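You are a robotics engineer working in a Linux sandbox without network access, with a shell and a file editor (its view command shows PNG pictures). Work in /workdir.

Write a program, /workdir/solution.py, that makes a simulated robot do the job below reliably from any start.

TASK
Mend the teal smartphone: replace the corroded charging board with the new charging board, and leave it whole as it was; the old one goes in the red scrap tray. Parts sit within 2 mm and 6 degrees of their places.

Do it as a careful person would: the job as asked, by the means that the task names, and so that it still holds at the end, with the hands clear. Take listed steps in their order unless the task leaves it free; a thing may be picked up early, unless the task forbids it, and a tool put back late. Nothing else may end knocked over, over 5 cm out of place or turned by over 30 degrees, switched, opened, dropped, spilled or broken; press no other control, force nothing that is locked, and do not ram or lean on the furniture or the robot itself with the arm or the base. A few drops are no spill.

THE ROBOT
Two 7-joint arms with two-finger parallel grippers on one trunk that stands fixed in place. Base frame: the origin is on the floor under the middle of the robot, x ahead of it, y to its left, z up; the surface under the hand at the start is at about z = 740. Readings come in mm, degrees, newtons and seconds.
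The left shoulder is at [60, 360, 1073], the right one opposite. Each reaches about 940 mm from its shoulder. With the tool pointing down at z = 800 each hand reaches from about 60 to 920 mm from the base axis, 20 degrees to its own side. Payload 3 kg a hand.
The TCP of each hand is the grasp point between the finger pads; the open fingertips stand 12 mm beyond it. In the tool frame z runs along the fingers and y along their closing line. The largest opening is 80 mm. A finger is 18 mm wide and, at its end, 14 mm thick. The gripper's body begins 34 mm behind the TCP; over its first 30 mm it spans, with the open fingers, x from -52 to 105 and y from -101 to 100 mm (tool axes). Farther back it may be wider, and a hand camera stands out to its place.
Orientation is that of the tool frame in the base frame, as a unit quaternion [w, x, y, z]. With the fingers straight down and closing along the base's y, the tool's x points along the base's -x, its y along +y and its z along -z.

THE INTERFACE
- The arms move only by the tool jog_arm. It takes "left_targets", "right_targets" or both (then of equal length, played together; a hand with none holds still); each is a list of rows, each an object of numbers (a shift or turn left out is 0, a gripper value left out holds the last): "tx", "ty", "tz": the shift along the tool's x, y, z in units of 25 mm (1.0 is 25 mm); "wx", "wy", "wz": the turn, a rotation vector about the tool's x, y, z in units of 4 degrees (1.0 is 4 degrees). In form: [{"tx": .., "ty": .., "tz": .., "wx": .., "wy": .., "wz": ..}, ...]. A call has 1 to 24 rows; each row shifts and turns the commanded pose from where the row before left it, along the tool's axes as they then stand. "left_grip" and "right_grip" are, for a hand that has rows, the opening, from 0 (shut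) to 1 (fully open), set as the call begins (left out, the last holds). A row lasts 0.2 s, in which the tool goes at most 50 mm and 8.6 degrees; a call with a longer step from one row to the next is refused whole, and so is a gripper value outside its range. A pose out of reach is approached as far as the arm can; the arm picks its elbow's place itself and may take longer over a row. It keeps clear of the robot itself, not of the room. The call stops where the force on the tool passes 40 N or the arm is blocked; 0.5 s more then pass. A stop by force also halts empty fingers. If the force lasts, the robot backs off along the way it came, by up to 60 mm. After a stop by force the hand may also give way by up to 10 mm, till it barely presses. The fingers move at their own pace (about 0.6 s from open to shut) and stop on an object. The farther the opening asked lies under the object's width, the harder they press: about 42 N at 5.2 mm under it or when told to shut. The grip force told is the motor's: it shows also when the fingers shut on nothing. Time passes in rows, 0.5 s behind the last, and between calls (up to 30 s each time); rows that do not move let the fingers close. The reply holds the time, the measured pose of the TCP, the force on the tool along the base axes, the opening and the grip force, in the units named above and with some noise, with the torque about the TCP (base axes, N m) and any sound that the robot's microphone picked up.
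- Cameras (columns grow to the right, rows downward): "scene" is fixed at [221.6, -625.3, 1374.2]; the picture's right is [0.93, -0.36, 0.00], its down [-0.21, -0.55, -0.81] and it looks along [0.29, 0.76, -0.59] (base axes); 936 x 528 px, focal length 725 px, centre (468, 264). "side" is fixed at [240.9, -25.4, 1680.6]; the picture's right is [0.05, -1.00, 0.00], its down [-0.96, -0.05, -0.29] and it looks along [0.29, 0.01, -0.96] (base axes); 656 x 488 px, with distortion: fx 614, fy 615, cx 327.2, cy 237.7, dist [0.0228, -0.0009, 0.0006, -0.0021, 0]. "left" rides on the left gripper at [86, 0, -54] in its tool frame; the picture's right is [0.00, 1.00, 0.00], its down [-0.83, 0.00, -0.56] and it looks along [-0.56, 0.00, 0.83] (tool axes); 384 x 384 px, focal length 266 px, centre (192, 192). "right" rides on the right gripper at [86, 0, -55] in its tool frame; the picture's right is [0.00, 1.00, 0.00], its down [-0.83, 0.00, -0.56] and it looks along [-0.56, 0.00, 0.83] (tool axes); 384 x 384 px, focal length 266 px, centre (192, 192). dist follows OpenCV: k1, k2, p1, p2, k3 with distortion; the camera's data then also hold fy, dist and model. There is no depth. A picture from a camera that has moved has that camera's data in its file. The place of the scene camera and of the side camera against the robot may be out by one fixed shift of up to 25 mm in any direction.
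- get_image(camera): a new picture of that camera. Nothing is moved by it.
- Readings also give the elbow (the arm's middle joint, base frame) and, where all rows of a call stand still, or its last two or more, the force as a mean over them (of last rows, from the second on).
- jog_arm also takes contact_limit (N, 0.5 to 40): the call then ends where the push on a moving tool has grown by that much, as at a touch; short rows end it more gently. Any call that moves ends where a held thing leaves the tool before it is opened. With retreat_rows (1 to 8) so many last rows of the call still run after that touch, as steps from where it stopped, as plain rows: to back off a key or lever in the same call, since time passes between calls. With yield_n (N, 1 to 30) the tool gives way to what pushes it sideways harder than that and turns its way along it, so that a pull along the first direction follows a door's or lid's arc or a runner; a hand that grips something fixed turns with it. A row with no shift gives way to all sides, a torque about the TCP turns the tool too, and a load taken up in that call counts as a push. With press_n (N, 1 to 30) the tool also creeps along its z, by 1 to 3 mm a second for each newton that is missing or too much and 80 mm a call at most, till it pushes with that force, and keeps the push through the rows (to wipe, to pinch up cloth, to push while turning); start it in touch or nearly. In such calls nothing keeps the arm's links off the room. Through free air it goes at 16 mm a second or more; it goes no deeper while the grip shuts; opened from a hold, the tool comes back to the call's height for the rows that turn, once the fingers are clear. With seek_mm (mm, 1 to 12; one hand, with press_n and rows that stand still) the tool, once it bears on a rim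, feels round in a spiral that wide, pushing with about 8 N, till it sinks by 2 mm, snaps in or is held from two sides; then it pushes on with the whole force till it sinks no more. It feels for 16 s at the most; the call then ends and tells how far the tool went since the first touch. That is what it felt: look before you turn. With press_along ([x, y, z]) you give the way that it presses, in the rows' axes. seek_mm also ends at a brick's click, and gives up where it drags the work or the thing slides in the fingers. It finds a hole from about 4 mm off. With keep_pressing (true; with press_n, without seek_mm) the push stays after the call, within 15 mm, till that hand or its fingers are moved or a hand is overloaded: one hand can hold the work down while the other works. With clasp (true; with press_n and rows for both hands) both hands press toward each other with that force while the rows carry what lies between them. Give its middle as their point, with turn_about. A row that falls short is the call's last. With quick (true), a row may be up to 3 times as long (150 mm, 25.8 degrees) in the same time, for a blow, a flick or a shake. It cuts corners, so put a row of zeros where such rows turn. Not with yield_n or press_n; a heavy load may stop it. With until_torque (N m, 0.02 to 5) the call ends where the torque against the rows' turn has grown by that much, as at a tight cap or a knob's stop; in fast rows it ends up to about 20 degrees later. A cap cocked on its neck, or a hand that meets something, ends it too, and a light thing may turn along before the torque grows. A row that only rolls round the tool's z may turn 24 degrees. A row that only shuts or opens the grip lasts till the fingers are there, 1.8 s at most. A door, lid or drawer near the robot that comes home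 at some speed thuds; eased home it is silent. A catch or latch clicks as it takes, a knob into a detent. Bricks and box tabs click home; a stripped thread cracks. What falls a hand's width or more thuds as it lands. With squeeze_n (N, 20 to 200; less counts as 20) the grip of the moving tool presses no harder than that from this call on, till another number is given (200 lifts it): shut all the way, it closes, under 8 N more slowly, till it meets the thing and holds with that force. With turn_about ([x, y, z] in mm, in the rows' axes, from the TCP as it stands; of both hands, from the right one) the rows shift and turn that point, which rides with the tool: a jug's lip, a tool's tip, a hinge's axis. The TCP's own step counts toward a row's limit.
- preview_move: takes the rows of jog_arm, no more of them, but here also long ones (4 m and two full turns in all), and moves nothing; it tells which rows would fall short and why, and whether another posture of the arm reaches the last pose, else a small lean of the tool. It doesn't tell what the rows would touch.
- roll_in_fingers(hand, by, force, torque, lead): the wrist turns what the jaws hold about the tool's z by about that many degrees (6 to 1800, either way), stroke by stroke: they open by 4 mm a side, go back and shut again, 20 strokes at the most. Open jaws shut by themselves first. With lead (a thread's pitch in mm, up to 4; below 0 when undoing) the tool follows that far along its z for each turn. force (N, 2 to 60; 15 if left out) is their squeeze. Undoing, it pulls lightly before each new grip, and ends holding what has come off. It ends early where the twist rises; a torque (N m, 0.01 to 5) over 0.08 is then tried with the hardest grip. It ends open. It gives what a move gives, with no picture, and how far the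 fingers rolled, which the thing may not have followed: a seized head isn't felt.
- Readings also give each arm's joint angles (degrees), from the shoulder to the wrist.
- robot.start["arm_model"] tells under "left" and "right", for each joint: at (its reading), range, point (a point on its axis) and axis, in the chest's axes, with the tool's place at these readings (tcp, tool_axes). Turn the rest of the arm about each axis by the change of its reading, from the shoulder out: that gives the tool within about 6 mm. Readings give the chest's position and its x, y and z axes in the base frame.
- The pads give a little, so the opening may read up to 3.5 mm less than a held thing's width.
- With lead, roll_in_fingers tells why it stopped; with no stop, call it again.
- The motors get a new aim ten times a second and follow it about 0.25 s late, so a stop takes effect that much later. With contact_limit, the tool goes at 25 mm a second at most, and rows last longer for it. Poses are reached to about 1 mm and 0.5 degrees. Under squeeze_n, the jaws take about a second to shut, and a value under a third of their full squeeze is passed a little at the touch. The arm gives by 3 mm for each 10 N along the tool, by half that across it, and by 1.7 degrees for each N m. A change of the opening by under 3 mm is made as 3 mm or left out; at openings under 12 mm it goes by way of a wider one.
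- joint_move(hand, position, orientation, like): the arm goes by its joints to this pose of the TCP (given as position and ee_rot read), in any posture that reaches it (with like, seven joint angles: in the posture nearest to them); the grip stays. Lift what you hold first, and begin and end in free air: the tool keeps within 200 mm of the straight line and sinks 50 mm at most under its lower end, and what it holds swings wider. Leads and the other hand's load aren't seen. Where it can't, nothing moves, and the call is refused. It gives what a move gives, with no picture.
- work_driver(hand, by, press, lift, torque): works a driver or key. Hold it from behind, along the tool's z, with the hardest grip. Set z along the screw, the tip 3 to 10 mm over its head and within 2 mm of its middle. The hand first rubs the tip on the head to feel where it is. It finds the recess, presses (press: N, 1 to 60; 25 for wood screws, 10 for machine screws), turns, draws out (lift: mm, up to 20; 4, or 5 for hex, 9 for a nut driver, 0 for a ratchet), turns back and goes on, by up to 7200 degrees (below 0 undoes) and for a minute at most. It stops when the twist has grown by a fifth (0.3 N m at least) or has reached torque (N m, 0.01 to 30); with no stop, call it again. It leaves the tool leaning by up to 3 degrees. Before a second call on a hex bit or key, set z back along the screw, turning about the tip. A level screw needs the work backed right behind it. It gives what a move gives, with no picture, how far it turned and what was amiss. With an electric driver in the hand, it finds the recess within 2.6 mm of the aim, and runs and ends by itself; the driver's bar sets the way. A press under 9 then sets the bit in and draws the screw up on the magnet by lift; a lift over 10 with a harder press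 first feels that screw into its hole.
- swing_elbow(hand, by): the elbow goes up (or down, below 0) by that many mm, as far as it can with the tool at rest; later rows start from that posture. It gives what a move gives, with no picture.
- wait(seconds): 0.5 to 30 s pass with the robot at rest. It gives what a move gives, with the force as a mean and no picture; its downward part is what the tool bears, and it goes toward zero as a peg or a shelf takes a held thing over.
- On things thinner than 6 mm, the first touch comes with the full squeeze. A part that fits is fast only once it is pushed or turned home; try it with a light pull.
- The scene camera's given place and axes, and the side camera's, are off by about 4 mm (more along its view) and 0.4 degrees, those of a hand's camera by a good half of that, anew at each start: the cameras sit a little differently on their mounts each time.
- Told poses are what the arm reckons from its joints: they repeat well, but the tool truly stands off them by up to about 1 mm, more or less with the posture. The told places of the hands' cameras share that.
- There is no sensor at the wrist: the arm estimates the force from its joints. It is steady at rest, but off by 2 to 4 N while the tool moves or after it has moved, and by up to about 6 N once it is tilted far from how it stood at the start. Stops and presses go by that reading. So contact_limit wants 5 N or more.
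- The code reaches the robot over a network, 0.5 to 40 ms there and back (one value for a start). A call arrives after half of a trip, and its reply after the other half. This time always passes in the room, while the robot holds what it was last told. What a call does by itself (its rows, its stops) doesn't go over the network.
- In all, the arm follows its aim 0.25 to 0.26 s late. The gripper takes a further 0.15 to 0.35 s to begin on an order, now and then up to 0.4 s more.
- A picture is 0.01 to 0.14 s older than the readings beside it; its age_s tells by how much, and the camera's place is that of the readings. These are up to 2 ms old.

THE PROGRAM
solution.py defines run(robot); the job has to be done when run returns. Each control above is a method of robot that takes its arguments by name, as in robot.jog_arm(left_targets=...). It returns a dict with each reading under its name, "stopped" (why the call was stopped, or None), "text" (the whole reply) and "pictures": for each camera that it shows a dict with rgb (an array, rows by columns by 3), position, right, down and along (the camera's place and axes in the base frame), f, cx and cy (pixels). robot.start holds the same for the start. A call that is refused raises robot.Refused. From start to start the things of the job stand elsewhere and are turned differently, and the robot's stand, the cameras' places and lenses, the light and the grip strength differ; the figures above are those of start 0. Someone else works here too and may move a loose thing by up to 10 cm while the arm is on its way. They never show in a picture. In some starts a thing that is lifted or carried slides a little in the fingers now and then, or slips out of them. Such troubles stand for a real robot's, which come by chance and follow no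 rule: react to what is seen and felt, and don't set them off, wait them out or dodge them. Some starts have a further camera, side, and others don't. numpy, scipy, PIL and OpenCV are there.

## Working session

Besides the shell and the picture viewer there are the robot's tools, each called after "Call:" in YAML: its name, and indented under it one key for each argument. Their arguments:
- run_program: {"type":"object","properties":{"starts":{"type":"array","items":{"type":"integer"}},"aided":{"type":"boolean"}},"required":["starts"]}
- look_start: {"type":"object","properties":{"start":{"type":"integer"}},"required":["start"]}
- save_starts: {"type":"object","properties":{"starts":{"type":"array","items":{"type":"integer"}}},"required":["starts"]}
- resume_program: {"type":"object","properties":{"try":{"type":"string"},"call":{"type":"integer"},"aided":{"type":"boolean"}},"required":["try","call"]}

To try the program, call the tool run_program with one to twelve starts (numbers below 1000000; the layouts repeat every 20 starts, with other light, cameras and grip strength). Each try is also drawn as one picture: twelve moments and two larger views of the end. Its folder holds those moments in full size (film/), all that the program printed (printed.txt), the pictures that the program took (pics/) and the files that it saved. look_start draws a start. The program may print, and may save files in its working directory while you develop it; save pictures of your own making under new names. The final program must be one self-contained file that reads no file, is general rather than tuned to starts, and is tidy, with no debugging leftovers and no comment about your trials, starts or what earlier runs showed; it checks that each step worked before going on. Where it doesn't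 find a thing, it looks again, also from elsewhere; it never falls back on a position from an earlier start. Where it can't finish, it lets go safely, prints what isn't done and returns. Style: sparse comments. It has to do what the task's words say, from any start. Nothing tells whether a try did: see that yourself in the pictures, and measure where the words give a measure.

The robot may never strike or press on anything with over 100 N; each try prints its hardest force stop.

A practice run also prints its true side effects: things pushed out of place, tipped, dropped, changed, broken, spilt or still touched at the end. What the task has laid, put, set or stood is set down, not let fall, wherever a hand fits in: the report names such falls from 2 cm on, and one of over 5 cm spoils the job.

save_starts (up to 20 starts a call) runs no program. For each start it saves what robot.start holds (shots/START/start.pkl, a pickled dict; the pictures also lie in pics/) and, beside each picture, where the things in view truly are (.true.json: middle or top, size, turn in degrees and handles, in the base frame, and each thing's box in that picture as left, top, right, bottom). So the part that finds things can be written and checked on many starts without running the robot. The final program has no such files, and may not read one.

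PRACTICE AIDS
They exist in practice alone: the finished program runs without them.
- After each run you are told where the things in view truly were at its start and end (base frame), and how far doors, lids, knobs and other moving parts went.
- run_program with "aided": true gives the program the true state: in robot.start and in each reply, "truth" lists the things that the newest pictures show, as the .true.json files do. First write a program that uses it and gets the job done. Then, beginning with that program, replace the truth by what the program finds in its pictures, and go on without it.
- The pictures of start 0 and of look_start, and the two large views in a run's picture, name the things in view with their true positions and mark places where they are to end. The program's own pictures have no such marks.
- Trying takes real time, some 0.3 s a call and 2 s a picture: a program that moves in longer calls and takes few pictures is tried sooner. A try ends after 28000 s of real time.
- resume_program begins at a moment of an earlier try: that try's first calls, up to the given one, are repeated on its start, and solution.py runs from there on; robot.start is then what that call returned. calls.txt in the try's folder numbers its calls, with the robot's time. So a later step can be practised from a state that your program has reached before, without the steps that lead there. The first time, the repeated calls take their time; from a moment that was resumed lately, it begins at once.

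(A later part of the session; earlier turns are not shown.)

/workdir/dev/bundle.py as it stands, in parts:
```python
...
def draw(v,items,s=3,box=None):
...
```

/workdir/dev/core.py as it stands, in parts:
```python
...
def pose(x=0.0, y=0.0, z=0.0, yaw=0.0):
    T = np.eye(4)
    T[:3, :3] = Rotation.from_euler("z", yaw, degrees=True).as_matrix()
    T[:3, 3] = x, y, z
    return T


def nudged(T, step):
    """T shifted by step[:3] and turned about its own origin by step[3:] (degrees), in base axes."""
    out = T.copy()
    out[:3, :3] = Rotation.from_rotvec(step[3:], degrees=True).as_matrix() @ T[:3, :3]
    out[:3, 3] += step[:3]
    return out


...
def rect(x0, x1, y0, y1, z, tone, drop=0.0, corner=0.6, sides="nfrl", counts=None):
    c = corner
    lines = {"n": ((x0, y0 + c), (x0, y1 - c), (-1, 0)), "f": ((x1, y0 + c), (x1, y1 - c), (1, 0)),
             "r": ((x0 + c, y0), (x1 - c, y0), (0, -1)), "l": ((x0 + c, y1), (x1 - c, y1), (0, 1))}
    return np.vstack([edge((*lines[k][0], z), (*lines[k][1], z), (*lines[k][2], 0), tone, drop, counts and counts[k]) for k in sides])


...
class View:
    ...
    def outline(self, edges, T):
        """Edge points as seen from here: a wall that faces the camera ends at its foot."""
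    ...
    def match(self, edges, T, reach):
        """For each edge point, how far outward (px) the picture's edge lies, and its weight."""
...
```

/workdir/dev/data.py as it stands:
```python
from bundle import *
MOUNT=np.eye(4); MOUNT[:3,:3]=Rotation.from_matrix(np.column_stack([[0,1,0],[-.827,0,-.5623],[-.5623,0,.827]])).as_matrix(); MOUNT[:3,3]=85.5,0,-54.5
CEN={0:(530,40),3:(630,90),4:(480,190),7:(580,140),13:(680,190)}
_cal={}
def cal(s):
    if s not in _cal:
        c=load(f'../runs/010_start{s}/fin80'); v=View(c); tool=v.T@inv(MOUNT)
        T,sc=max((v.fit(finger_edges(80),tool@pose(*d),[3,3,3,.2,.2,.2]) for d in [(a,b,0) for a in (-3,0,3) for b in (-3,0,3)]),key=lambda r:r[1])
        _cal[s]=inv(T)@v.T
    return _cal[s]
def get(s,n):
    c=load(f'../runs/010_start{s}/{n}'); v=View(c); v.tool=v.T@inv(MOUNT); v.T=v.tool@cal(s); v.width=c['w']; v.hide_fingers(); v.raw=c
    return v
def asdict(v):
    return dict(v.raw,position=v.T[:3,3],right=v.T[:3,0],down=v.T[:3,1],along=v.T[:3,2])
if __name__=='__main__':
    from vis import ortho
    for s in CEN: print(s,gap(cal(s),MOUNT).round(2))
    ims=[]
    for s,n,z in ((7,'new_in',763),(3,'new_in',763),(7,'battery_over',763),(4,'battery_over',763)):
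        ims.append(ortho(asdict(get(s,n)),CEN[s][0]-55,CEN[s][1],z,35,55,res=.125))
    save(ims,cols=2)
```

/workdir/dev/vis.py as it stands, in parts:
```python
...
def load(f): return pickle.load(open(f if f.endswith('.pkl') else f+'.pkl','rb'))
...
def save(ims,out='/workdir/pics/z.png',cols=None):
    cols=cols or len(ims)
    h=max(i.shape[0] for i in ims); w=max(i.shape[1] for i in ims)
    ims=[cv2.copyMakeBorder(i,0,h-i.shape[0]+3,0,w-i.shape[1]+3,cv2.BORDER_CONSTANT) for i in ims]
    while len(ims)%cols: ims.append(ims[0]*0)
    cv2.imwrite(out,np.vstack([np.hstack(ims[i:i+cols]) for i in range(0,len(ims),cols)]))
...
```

View /workdir/pics/z.png

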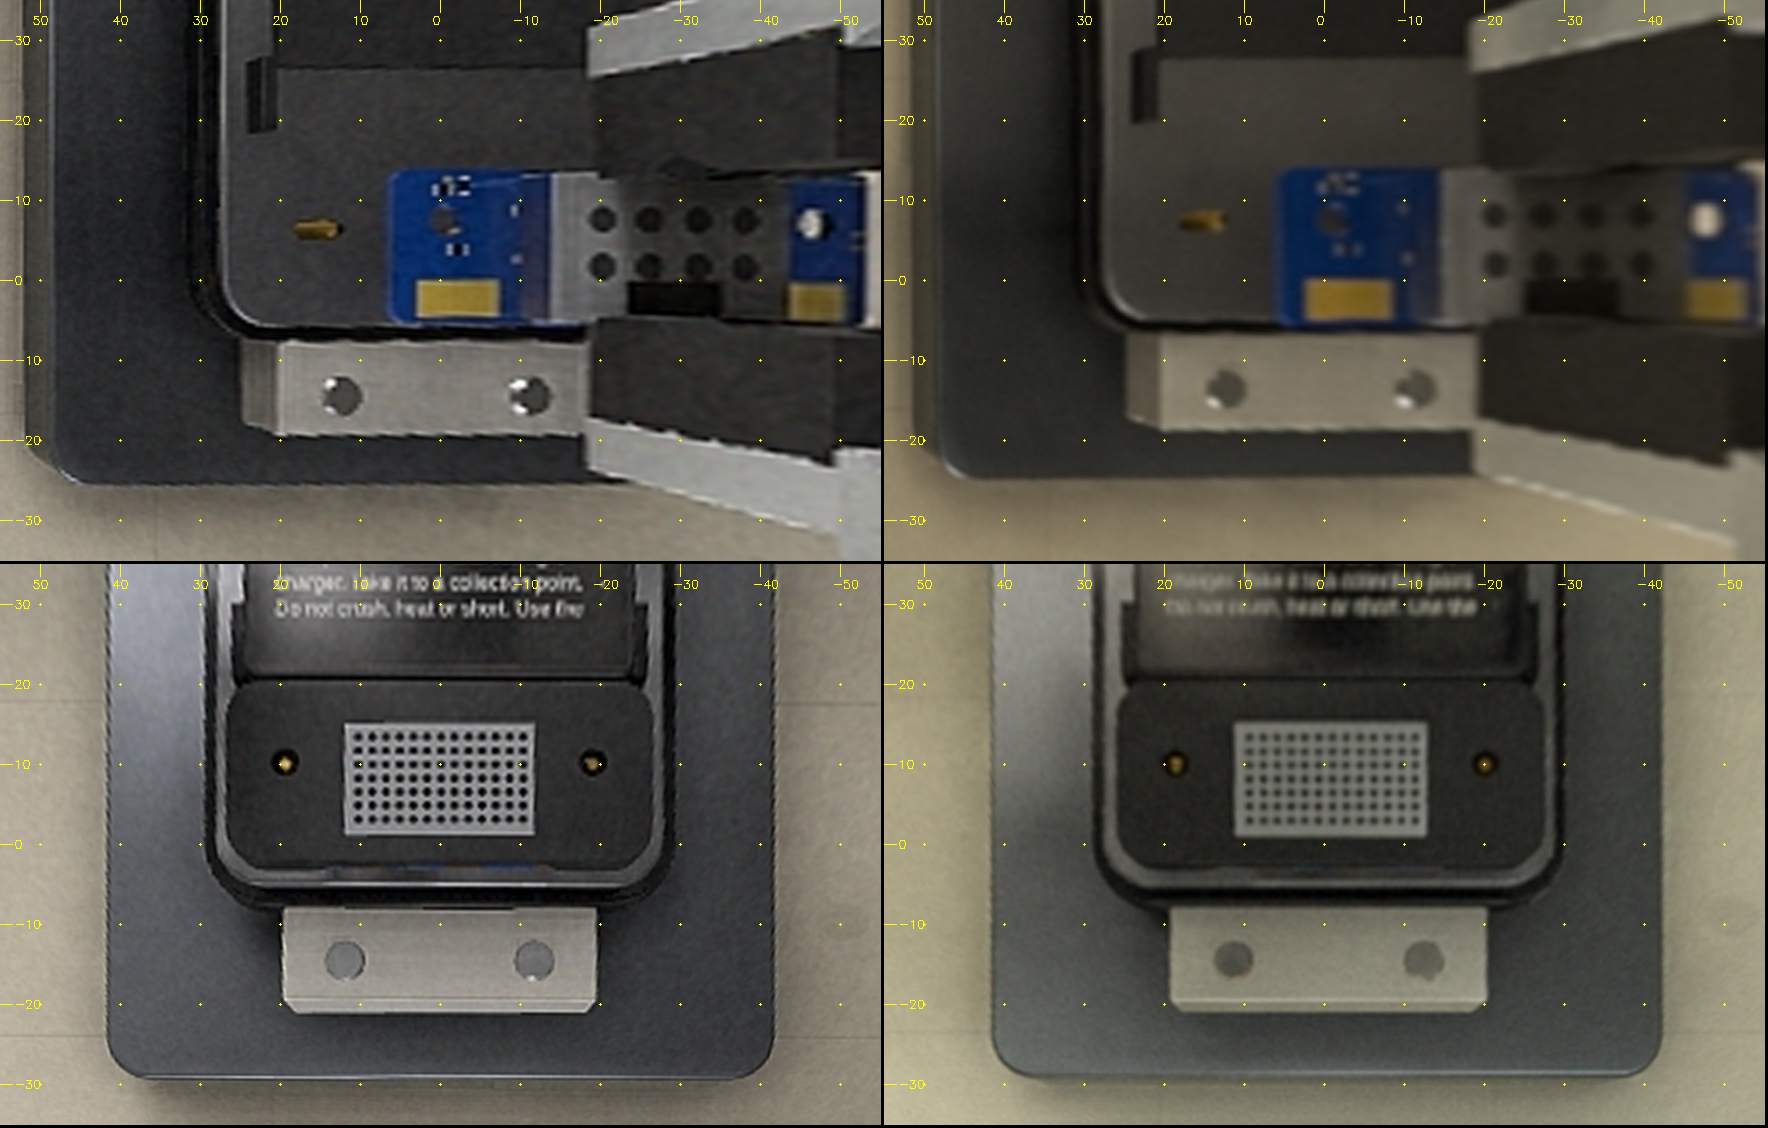

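```bash
cd /workdir/dev; cat > fitm.py <<'E'
from data import *
def bundle(model,g,sig,items,iters=3,verbose=True,reach=(4,2.5,1.5)):
    """items: (name,view,guess,spread)"""
    names=list(g); g0=np.array([g[k] for k in names],float); x=g0.copy(); sig=np.array([sig.get(k,1.) for k in names])
    M=lambda x: model(**dict(zip(names,x)))
    Ts=[it[2] for it in items]
    for it in range(iters):
        e=M(x); H=np.diag(1/sig**2)*.1; b=-(x-g0)/sig**2*.1; out=[]
        for i,(n,v,G,sp) in enumerate(items):
            T,sc=v.fit(e,G,sp); Ts[i]=T
            p,uv,nn,off,w,seen=v.match(e,T,reach[min(it,len(reach)-1)])
            f=lambda ee,TT:((v.outline(ee,TT)[1]-uv)*nn).sum(1)*100
            Jp=np.stack([f(e,nudged(T,d*.01)) for d in np.eye(6)],1)
            Jg=np.stack([f(M(x+d*.01),T) for d in np.eye(len(x))],1)
            w=w/(1+(off/(1.5 if it<2 else .6))**2)**2
            P=np.diag(1/np.array(sp,float)**2); A=Jp.T*w@Jp+P; B=Jp.T*w@Jg; ra=Jp.T*w@off-P@gap(T,G)
            H+=Jg.T*w@Jg-B.T@np.linalg.solve(A,B); b+=Jg.T*w@off-B.T@np.linalg.solve(A,ra)
            out.append((n,gap(T,G),sc))
        x=x+np.linalg.solve(H,b)
        print({k:round(float(a),2) for k,a in zip(names,x)})
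    if verbose:
        for n,d,sc in out: print(n,d.round(2),round(sc,2))
    return dict(zip(names,x)),Ts
np.set_printoptions(suppress=True,linewidth=160)
E
cat > f_clamp.py <<'E'
from fitm import *
def model(hx,hy,zb,zf,x0,x1,jy,zj,zjf):
    return np.vstack([rect(-hx,hx,-hy,hy,zb,DARK,zb-zf,corner=7,counts=dict(n=20,f=12,l=30,r=30)),
      rect(-x1,-x0,-jy,jy,zj,LIGHT,zj-zjf,sides='nlr',counts=dict(n=24,l=10,r=10)),
      rect(-x1,-x0,-jy,jy,zj,LIGHT,0,sides='f',counts=dict(f=16)),
      rect(x0,x1,-jy,jy,zj,LIGHT,0,sides='flr',counts=dict(f=8,l=4,r=4))])
g=dict(hx=83,hy=46,zb=8,zf=0,x0=62.5,x1=74.5,jy=19.5,zj=17,zjf=8)
items=[]
for s in CEN:
    for n in ('closed_far','closed_top','closed_side','housing_over','open_top','battery_over','speaker_over','speaker_hover','old_top','old_over','bare_top','new_in','new_in2'):
        items.append((f'{s} {n}',get(s,n),pose(*CEN[s],746),[1,1,.6,.15,.15,.5]))
g,Ts=bundle(model,g,dict(hx=.3,hy=.3),items,iters=5)
save([draw(items[i][1],[(model(**g),Ts[i])],2) for i in (13,15,18,20,24,31)],cols=3)
E
python3 f_clamp.py
```

```text
{'hx': 82.63, 'hy': 45.8, 'zb': 8.64, 'zf': -0.75, 'x0': 62.3, 'x1': 74.25, 'jy': 19.86, 'zj': 16.39, 'zjf': 8.98}
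{'hx': 82.56, 'hy': 45.78, 'zb': 8.68, 'zf': -1.18, 'x0': 62.23, 'x1': 74.15, 'jy': 19.97, 'zj': 16.03, 'zjf': 9.03}
{'hx': 82.64, 'hy': 45.81, 'zb': 8.59, 'zf': -0.96, 'x0': 62.22, 'x1': 74.13, 'jy': 19.98, 'zj': 16.03, 'zjf': 9.1}
{'hx': 82.73, 'hy': 45.85, 'zb': 8.51, 'zf': -0.74, 'x0': 62.22, 'x1': 74.11, 'jy': 19.97, 'zj': 16.06, 'zjf': 9.14}
{'hx': 82.8, 'hy': 45.87, 'zb': 8.46, 'zf': -0.59, 'x0': 62.22, 'x1': 74.1, 'jy': 19.97, 'zj': 16.09, 'zjf': 9.17}
0 closed_far [ 1.2   0.82  0.05 -0.01 -0.1   0.13] 0.8
0 closed_top [ 0.94  0.63  0.25 -0.02 -0.02  0.15] 0.76
0 closed_side [ 1.02  0.4   0.42 -0.03  0.    0.13] 0.67
0 housing_over [ 0.94  0.69  0.37 -0.02 -0.11  0.19] 0.76
0 open_top [ 0.97  0.66  0.03 -0.02 -0.02  0.15] 0.89
0 battery_over [ 1.    0.67  0.4   0.   -0.18  0.19] 0.83
0 speaker_over [ 0.78  1.    0.72 -0.01 -0.11  0.13] 0.93
0 speaker_hover [ 0.91  0.56  0.52 -0.01 -0.12  0.22] 0.88
0 old_top [ 0.47  0.54  0.13 -0.01 -0.01  0.23] 0.89
0 old_over [ 0.94  0.18  0.25 -0.01  0.03  0.18] 1.0
0 bare_top [ 0.69  0.03  0.06 -0.01  0.    0.11] 0.91
0 new_in [ 0.95  0.24  0.33 -0.02  0.01  0.12] 0.92
0 new_in2 [ 0.64  0.18  0.31 -0.03  0.    0.11] 0.98
3 closed_far [ 0.34  0.54 -0.31  0.01 -0.01  0.06] 0.73
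3 closed_top [-0.46  0.66 -0.1   0.    0.02  0.11] 0.71
3 closed_side [ 0.17  0.47 -0.54  0.01  0.04  0.12] 0.66
3 housing_over [ 0.21  0.74 -0.44  0.01  0.01  0.11] 0.74
3 open_top [-0.37  0.41 -0.41  0.    0.06  0.14] 0.82
3 battery_over [ 0.4   0.87 -0.33  0.02  0.03  0.15] 0.87
3 speaker_over [ 0.37  0.49 -0.32  0.02  0.06  0.23] 0.86
3 speaker_hover [ 0.3   0.31 -0.05  0.04  0.03  0.25] 0.97
3 old_top [-0.43 -0.08 -0.14  0.    0.01  0.25] 0.86
3 old_over [ 0.07  0.08 -0.69  0.06  0.03  0.23] 0.97
3 bare_top [-0.08 -0.02  0.1   0.    0.01  0.2 ] 0.86
3 new_in [ 0.18 -0.06 -0.29  0.05  0.05  0.31] 0.95
3 new_in2 [ 0.17  0.04 -0.5   0.06  0.05  0.3 ] 0.95
4 closed_far [-0.42 -0.61  0.26  0.01 -0.07  0.1 ] 0.79
4 closed_top [-1.04 -0.75  0.65  0.02  0.02  0.08] 0.65
4 closed_side [-0.33 -0.87 -0.09  0.    0.02  0.07] 0.69
4 housing_over [-0.06 -0.64  0.07  0.   -0.07  0.06] 0.79
4 open_top [-0.78 -0.79  0.17  0.01  0.05  0.03] 0.82
4 battery_over [-0.31 -0.47  0.02  0.03 -0.03  0.03] 0.92
4 speaker_over [-0.63 -0.54  0.29  0.03 -0.04  0.04] 0.95
4 speaker_hover [-0.39 -0.28  0.31  0.06 -0.02  0.06] 0.96
4 old_top [-0.67 -0.24  0.72 -0.01  0.03  0.11] 0.89
4 old_over [-0.12 -0.37 -0.15  0.03  0.02  0.04] 1.0
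4 bare_top [-0.65 -0.46  0.36  0.    0.01  0.07] 0.83
4 new_in [-0.41 -0.44 -0.02  0.02  0.04  0.01] 0.97
4 new_in2 [-0.21 -0.45  0.02  0.02  0.03 -0.  ] 0.96
7 closed_far [-0.39  0.07 -0.32 -0.   -0.02 -0.14] 0.79
7 closed_top [-0.72  0.49 -0.22 -0.02  0.02 -0.11] 0.76
7 closed_side [-0.67  0.26 -0.86  0.01  0.07  0.01] 0.7
7 housing_over [-0.27  0.52 -0.52 -0.01 -0.04 -0.05] 0.88
7 open_top [-0.77 -0.03 -0.69 -0.03 -0.01  0.08] 0.82
7 battery_over [-0.05  0.08 -0.64 -0.01  0.03 -0.04] 0.79
7 speaker_over [-0.5  -0.61 -0.42  0.01  0.1   0.06] 0.95
7 speaker_hover [-0.26 -0.34 -0.67  0.    0.1   0.12] 0.97
7 old_top [-0.69 -0.44 -0.32 -0.02 -0.    0.13] 0.88
7 old_over [-0.36 -0.37 -0.97  0.08  0.02  0.09] 1.0
7 bare_top [-0.98 -0.38 -0.36 -0.   -0.02  0.01] 0.97
7 new_in [-0.63 -0.5  -0.63  0.08  0.06  0.28] 0.97
7 new_in2 [-0.43 -0.57 -0.66  0.08  0.06  0.23] 0.97
13 closed_far [-0.01  0.09  0.41  0.01 -0.02 -0.05] 0.57
13 closed_top [-0.41  0.63  0.51 -0.02 -0.03  0.05] 0.76
13 closed_side [-0.4   0.03  0.41 -0.   -0.01  0.01] 0.68
13 housing_over [-0.35  0.02  0.33  0.03 -0.11 -0.01] 0.65
13 open_top [-0.41  0.14  0.36 -0.03 -0.02  0.03] 0.88
13 battery_over [-0.41 -0.37  0.49  0.03 -0.11  0.01] 0.81
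13 speaker_over [-0.58 -0.27  0.83  0.04 -0.03  0.04] 0.89
13 speaker_hover [-0.28 -0.41  0.57  0.05 -0.06  0.06] 0.92
13 old_top [-0.39 -0.24  0.23 -0.    0.    0.03] 0.95
13 old_over [-0.17 -0.19 -0.09  0.02  0.03  0.11] 0.97
13 bare_top [-0.59  0.08  0.48 -0.01  0.02  0.03] 0.86
13 new_in [-0.4  -0.87  0.17  0.01  0.    0.03] 0.96
13 new_in2 [-0.46 -0.75  0.16  0.   -0.01  0.04] 0.95
```

View /workdir/pics/z.png

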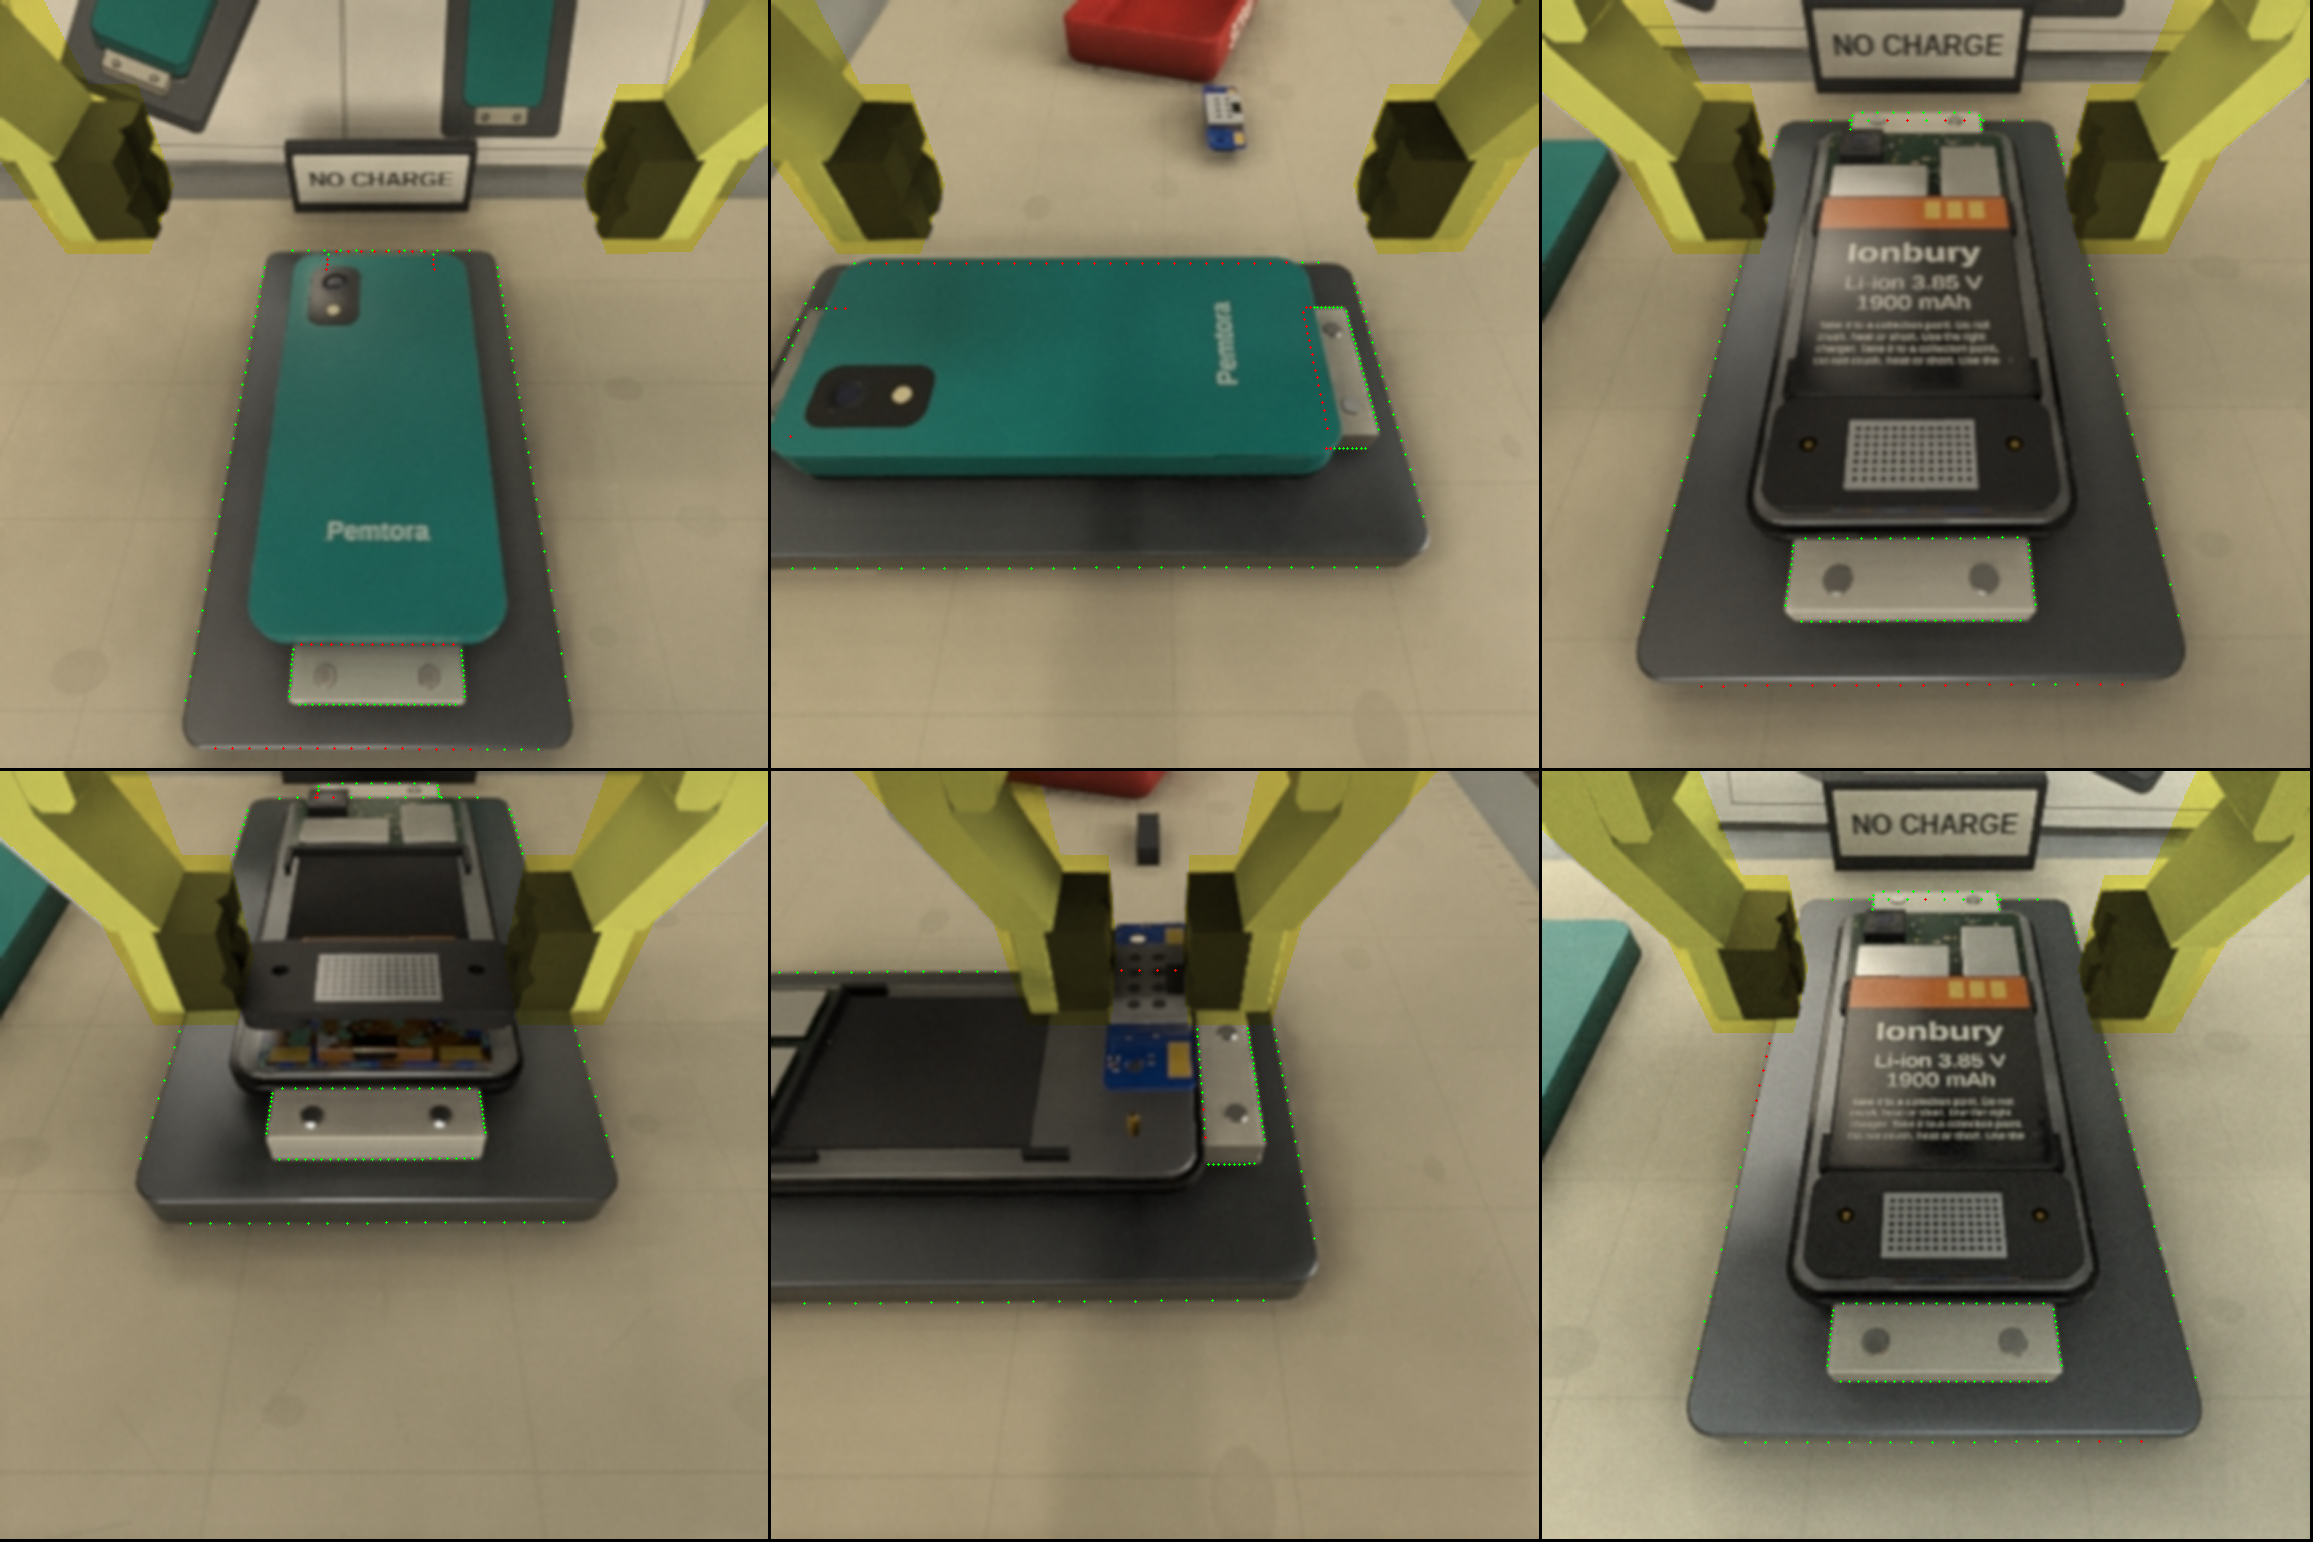

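```bash
cd /workdir/dev; cat > t4.py <<'E'
from data import *
from vis import ortho
ims=[]
def crop(s,n,box,k=5):
    c=load(f'../runs/010_start{s}/{n}'); im=c['rgb'][::-1,::-1,::-1]
    return cv2.resize(im[box[1]:box[3],box[0]:box[2]],None,fx=k,fy=k,interpolation=cv2.INTER_CUBIC)
for s in (0,3,4,7,13):
    ims.append(crop(s,'new_in2',(150,65,230,175),5))
for s in (0,3,4,7,13):
    ims.append(crop(s,'new_over',(150,105,230,215),5))
for s in (0,3,4,7,13):
    ims.append(crop(s,'old_over',(150,105,230,215),5))
save(ims,cols=5)
ims=[]
for s in (3,4,7,13):
    ims+=[crop(s,'speaker_mat',(110,65,270,150),4),crop(s,'speaker_hover',(110,65,270,150),4),crop(s,'speaker_laid',(110,115,270,200),4)]
save(ims,'/workdir/pics/z2.png',cols=3)
E
python3 t4.py
```

```text
(no output)
```

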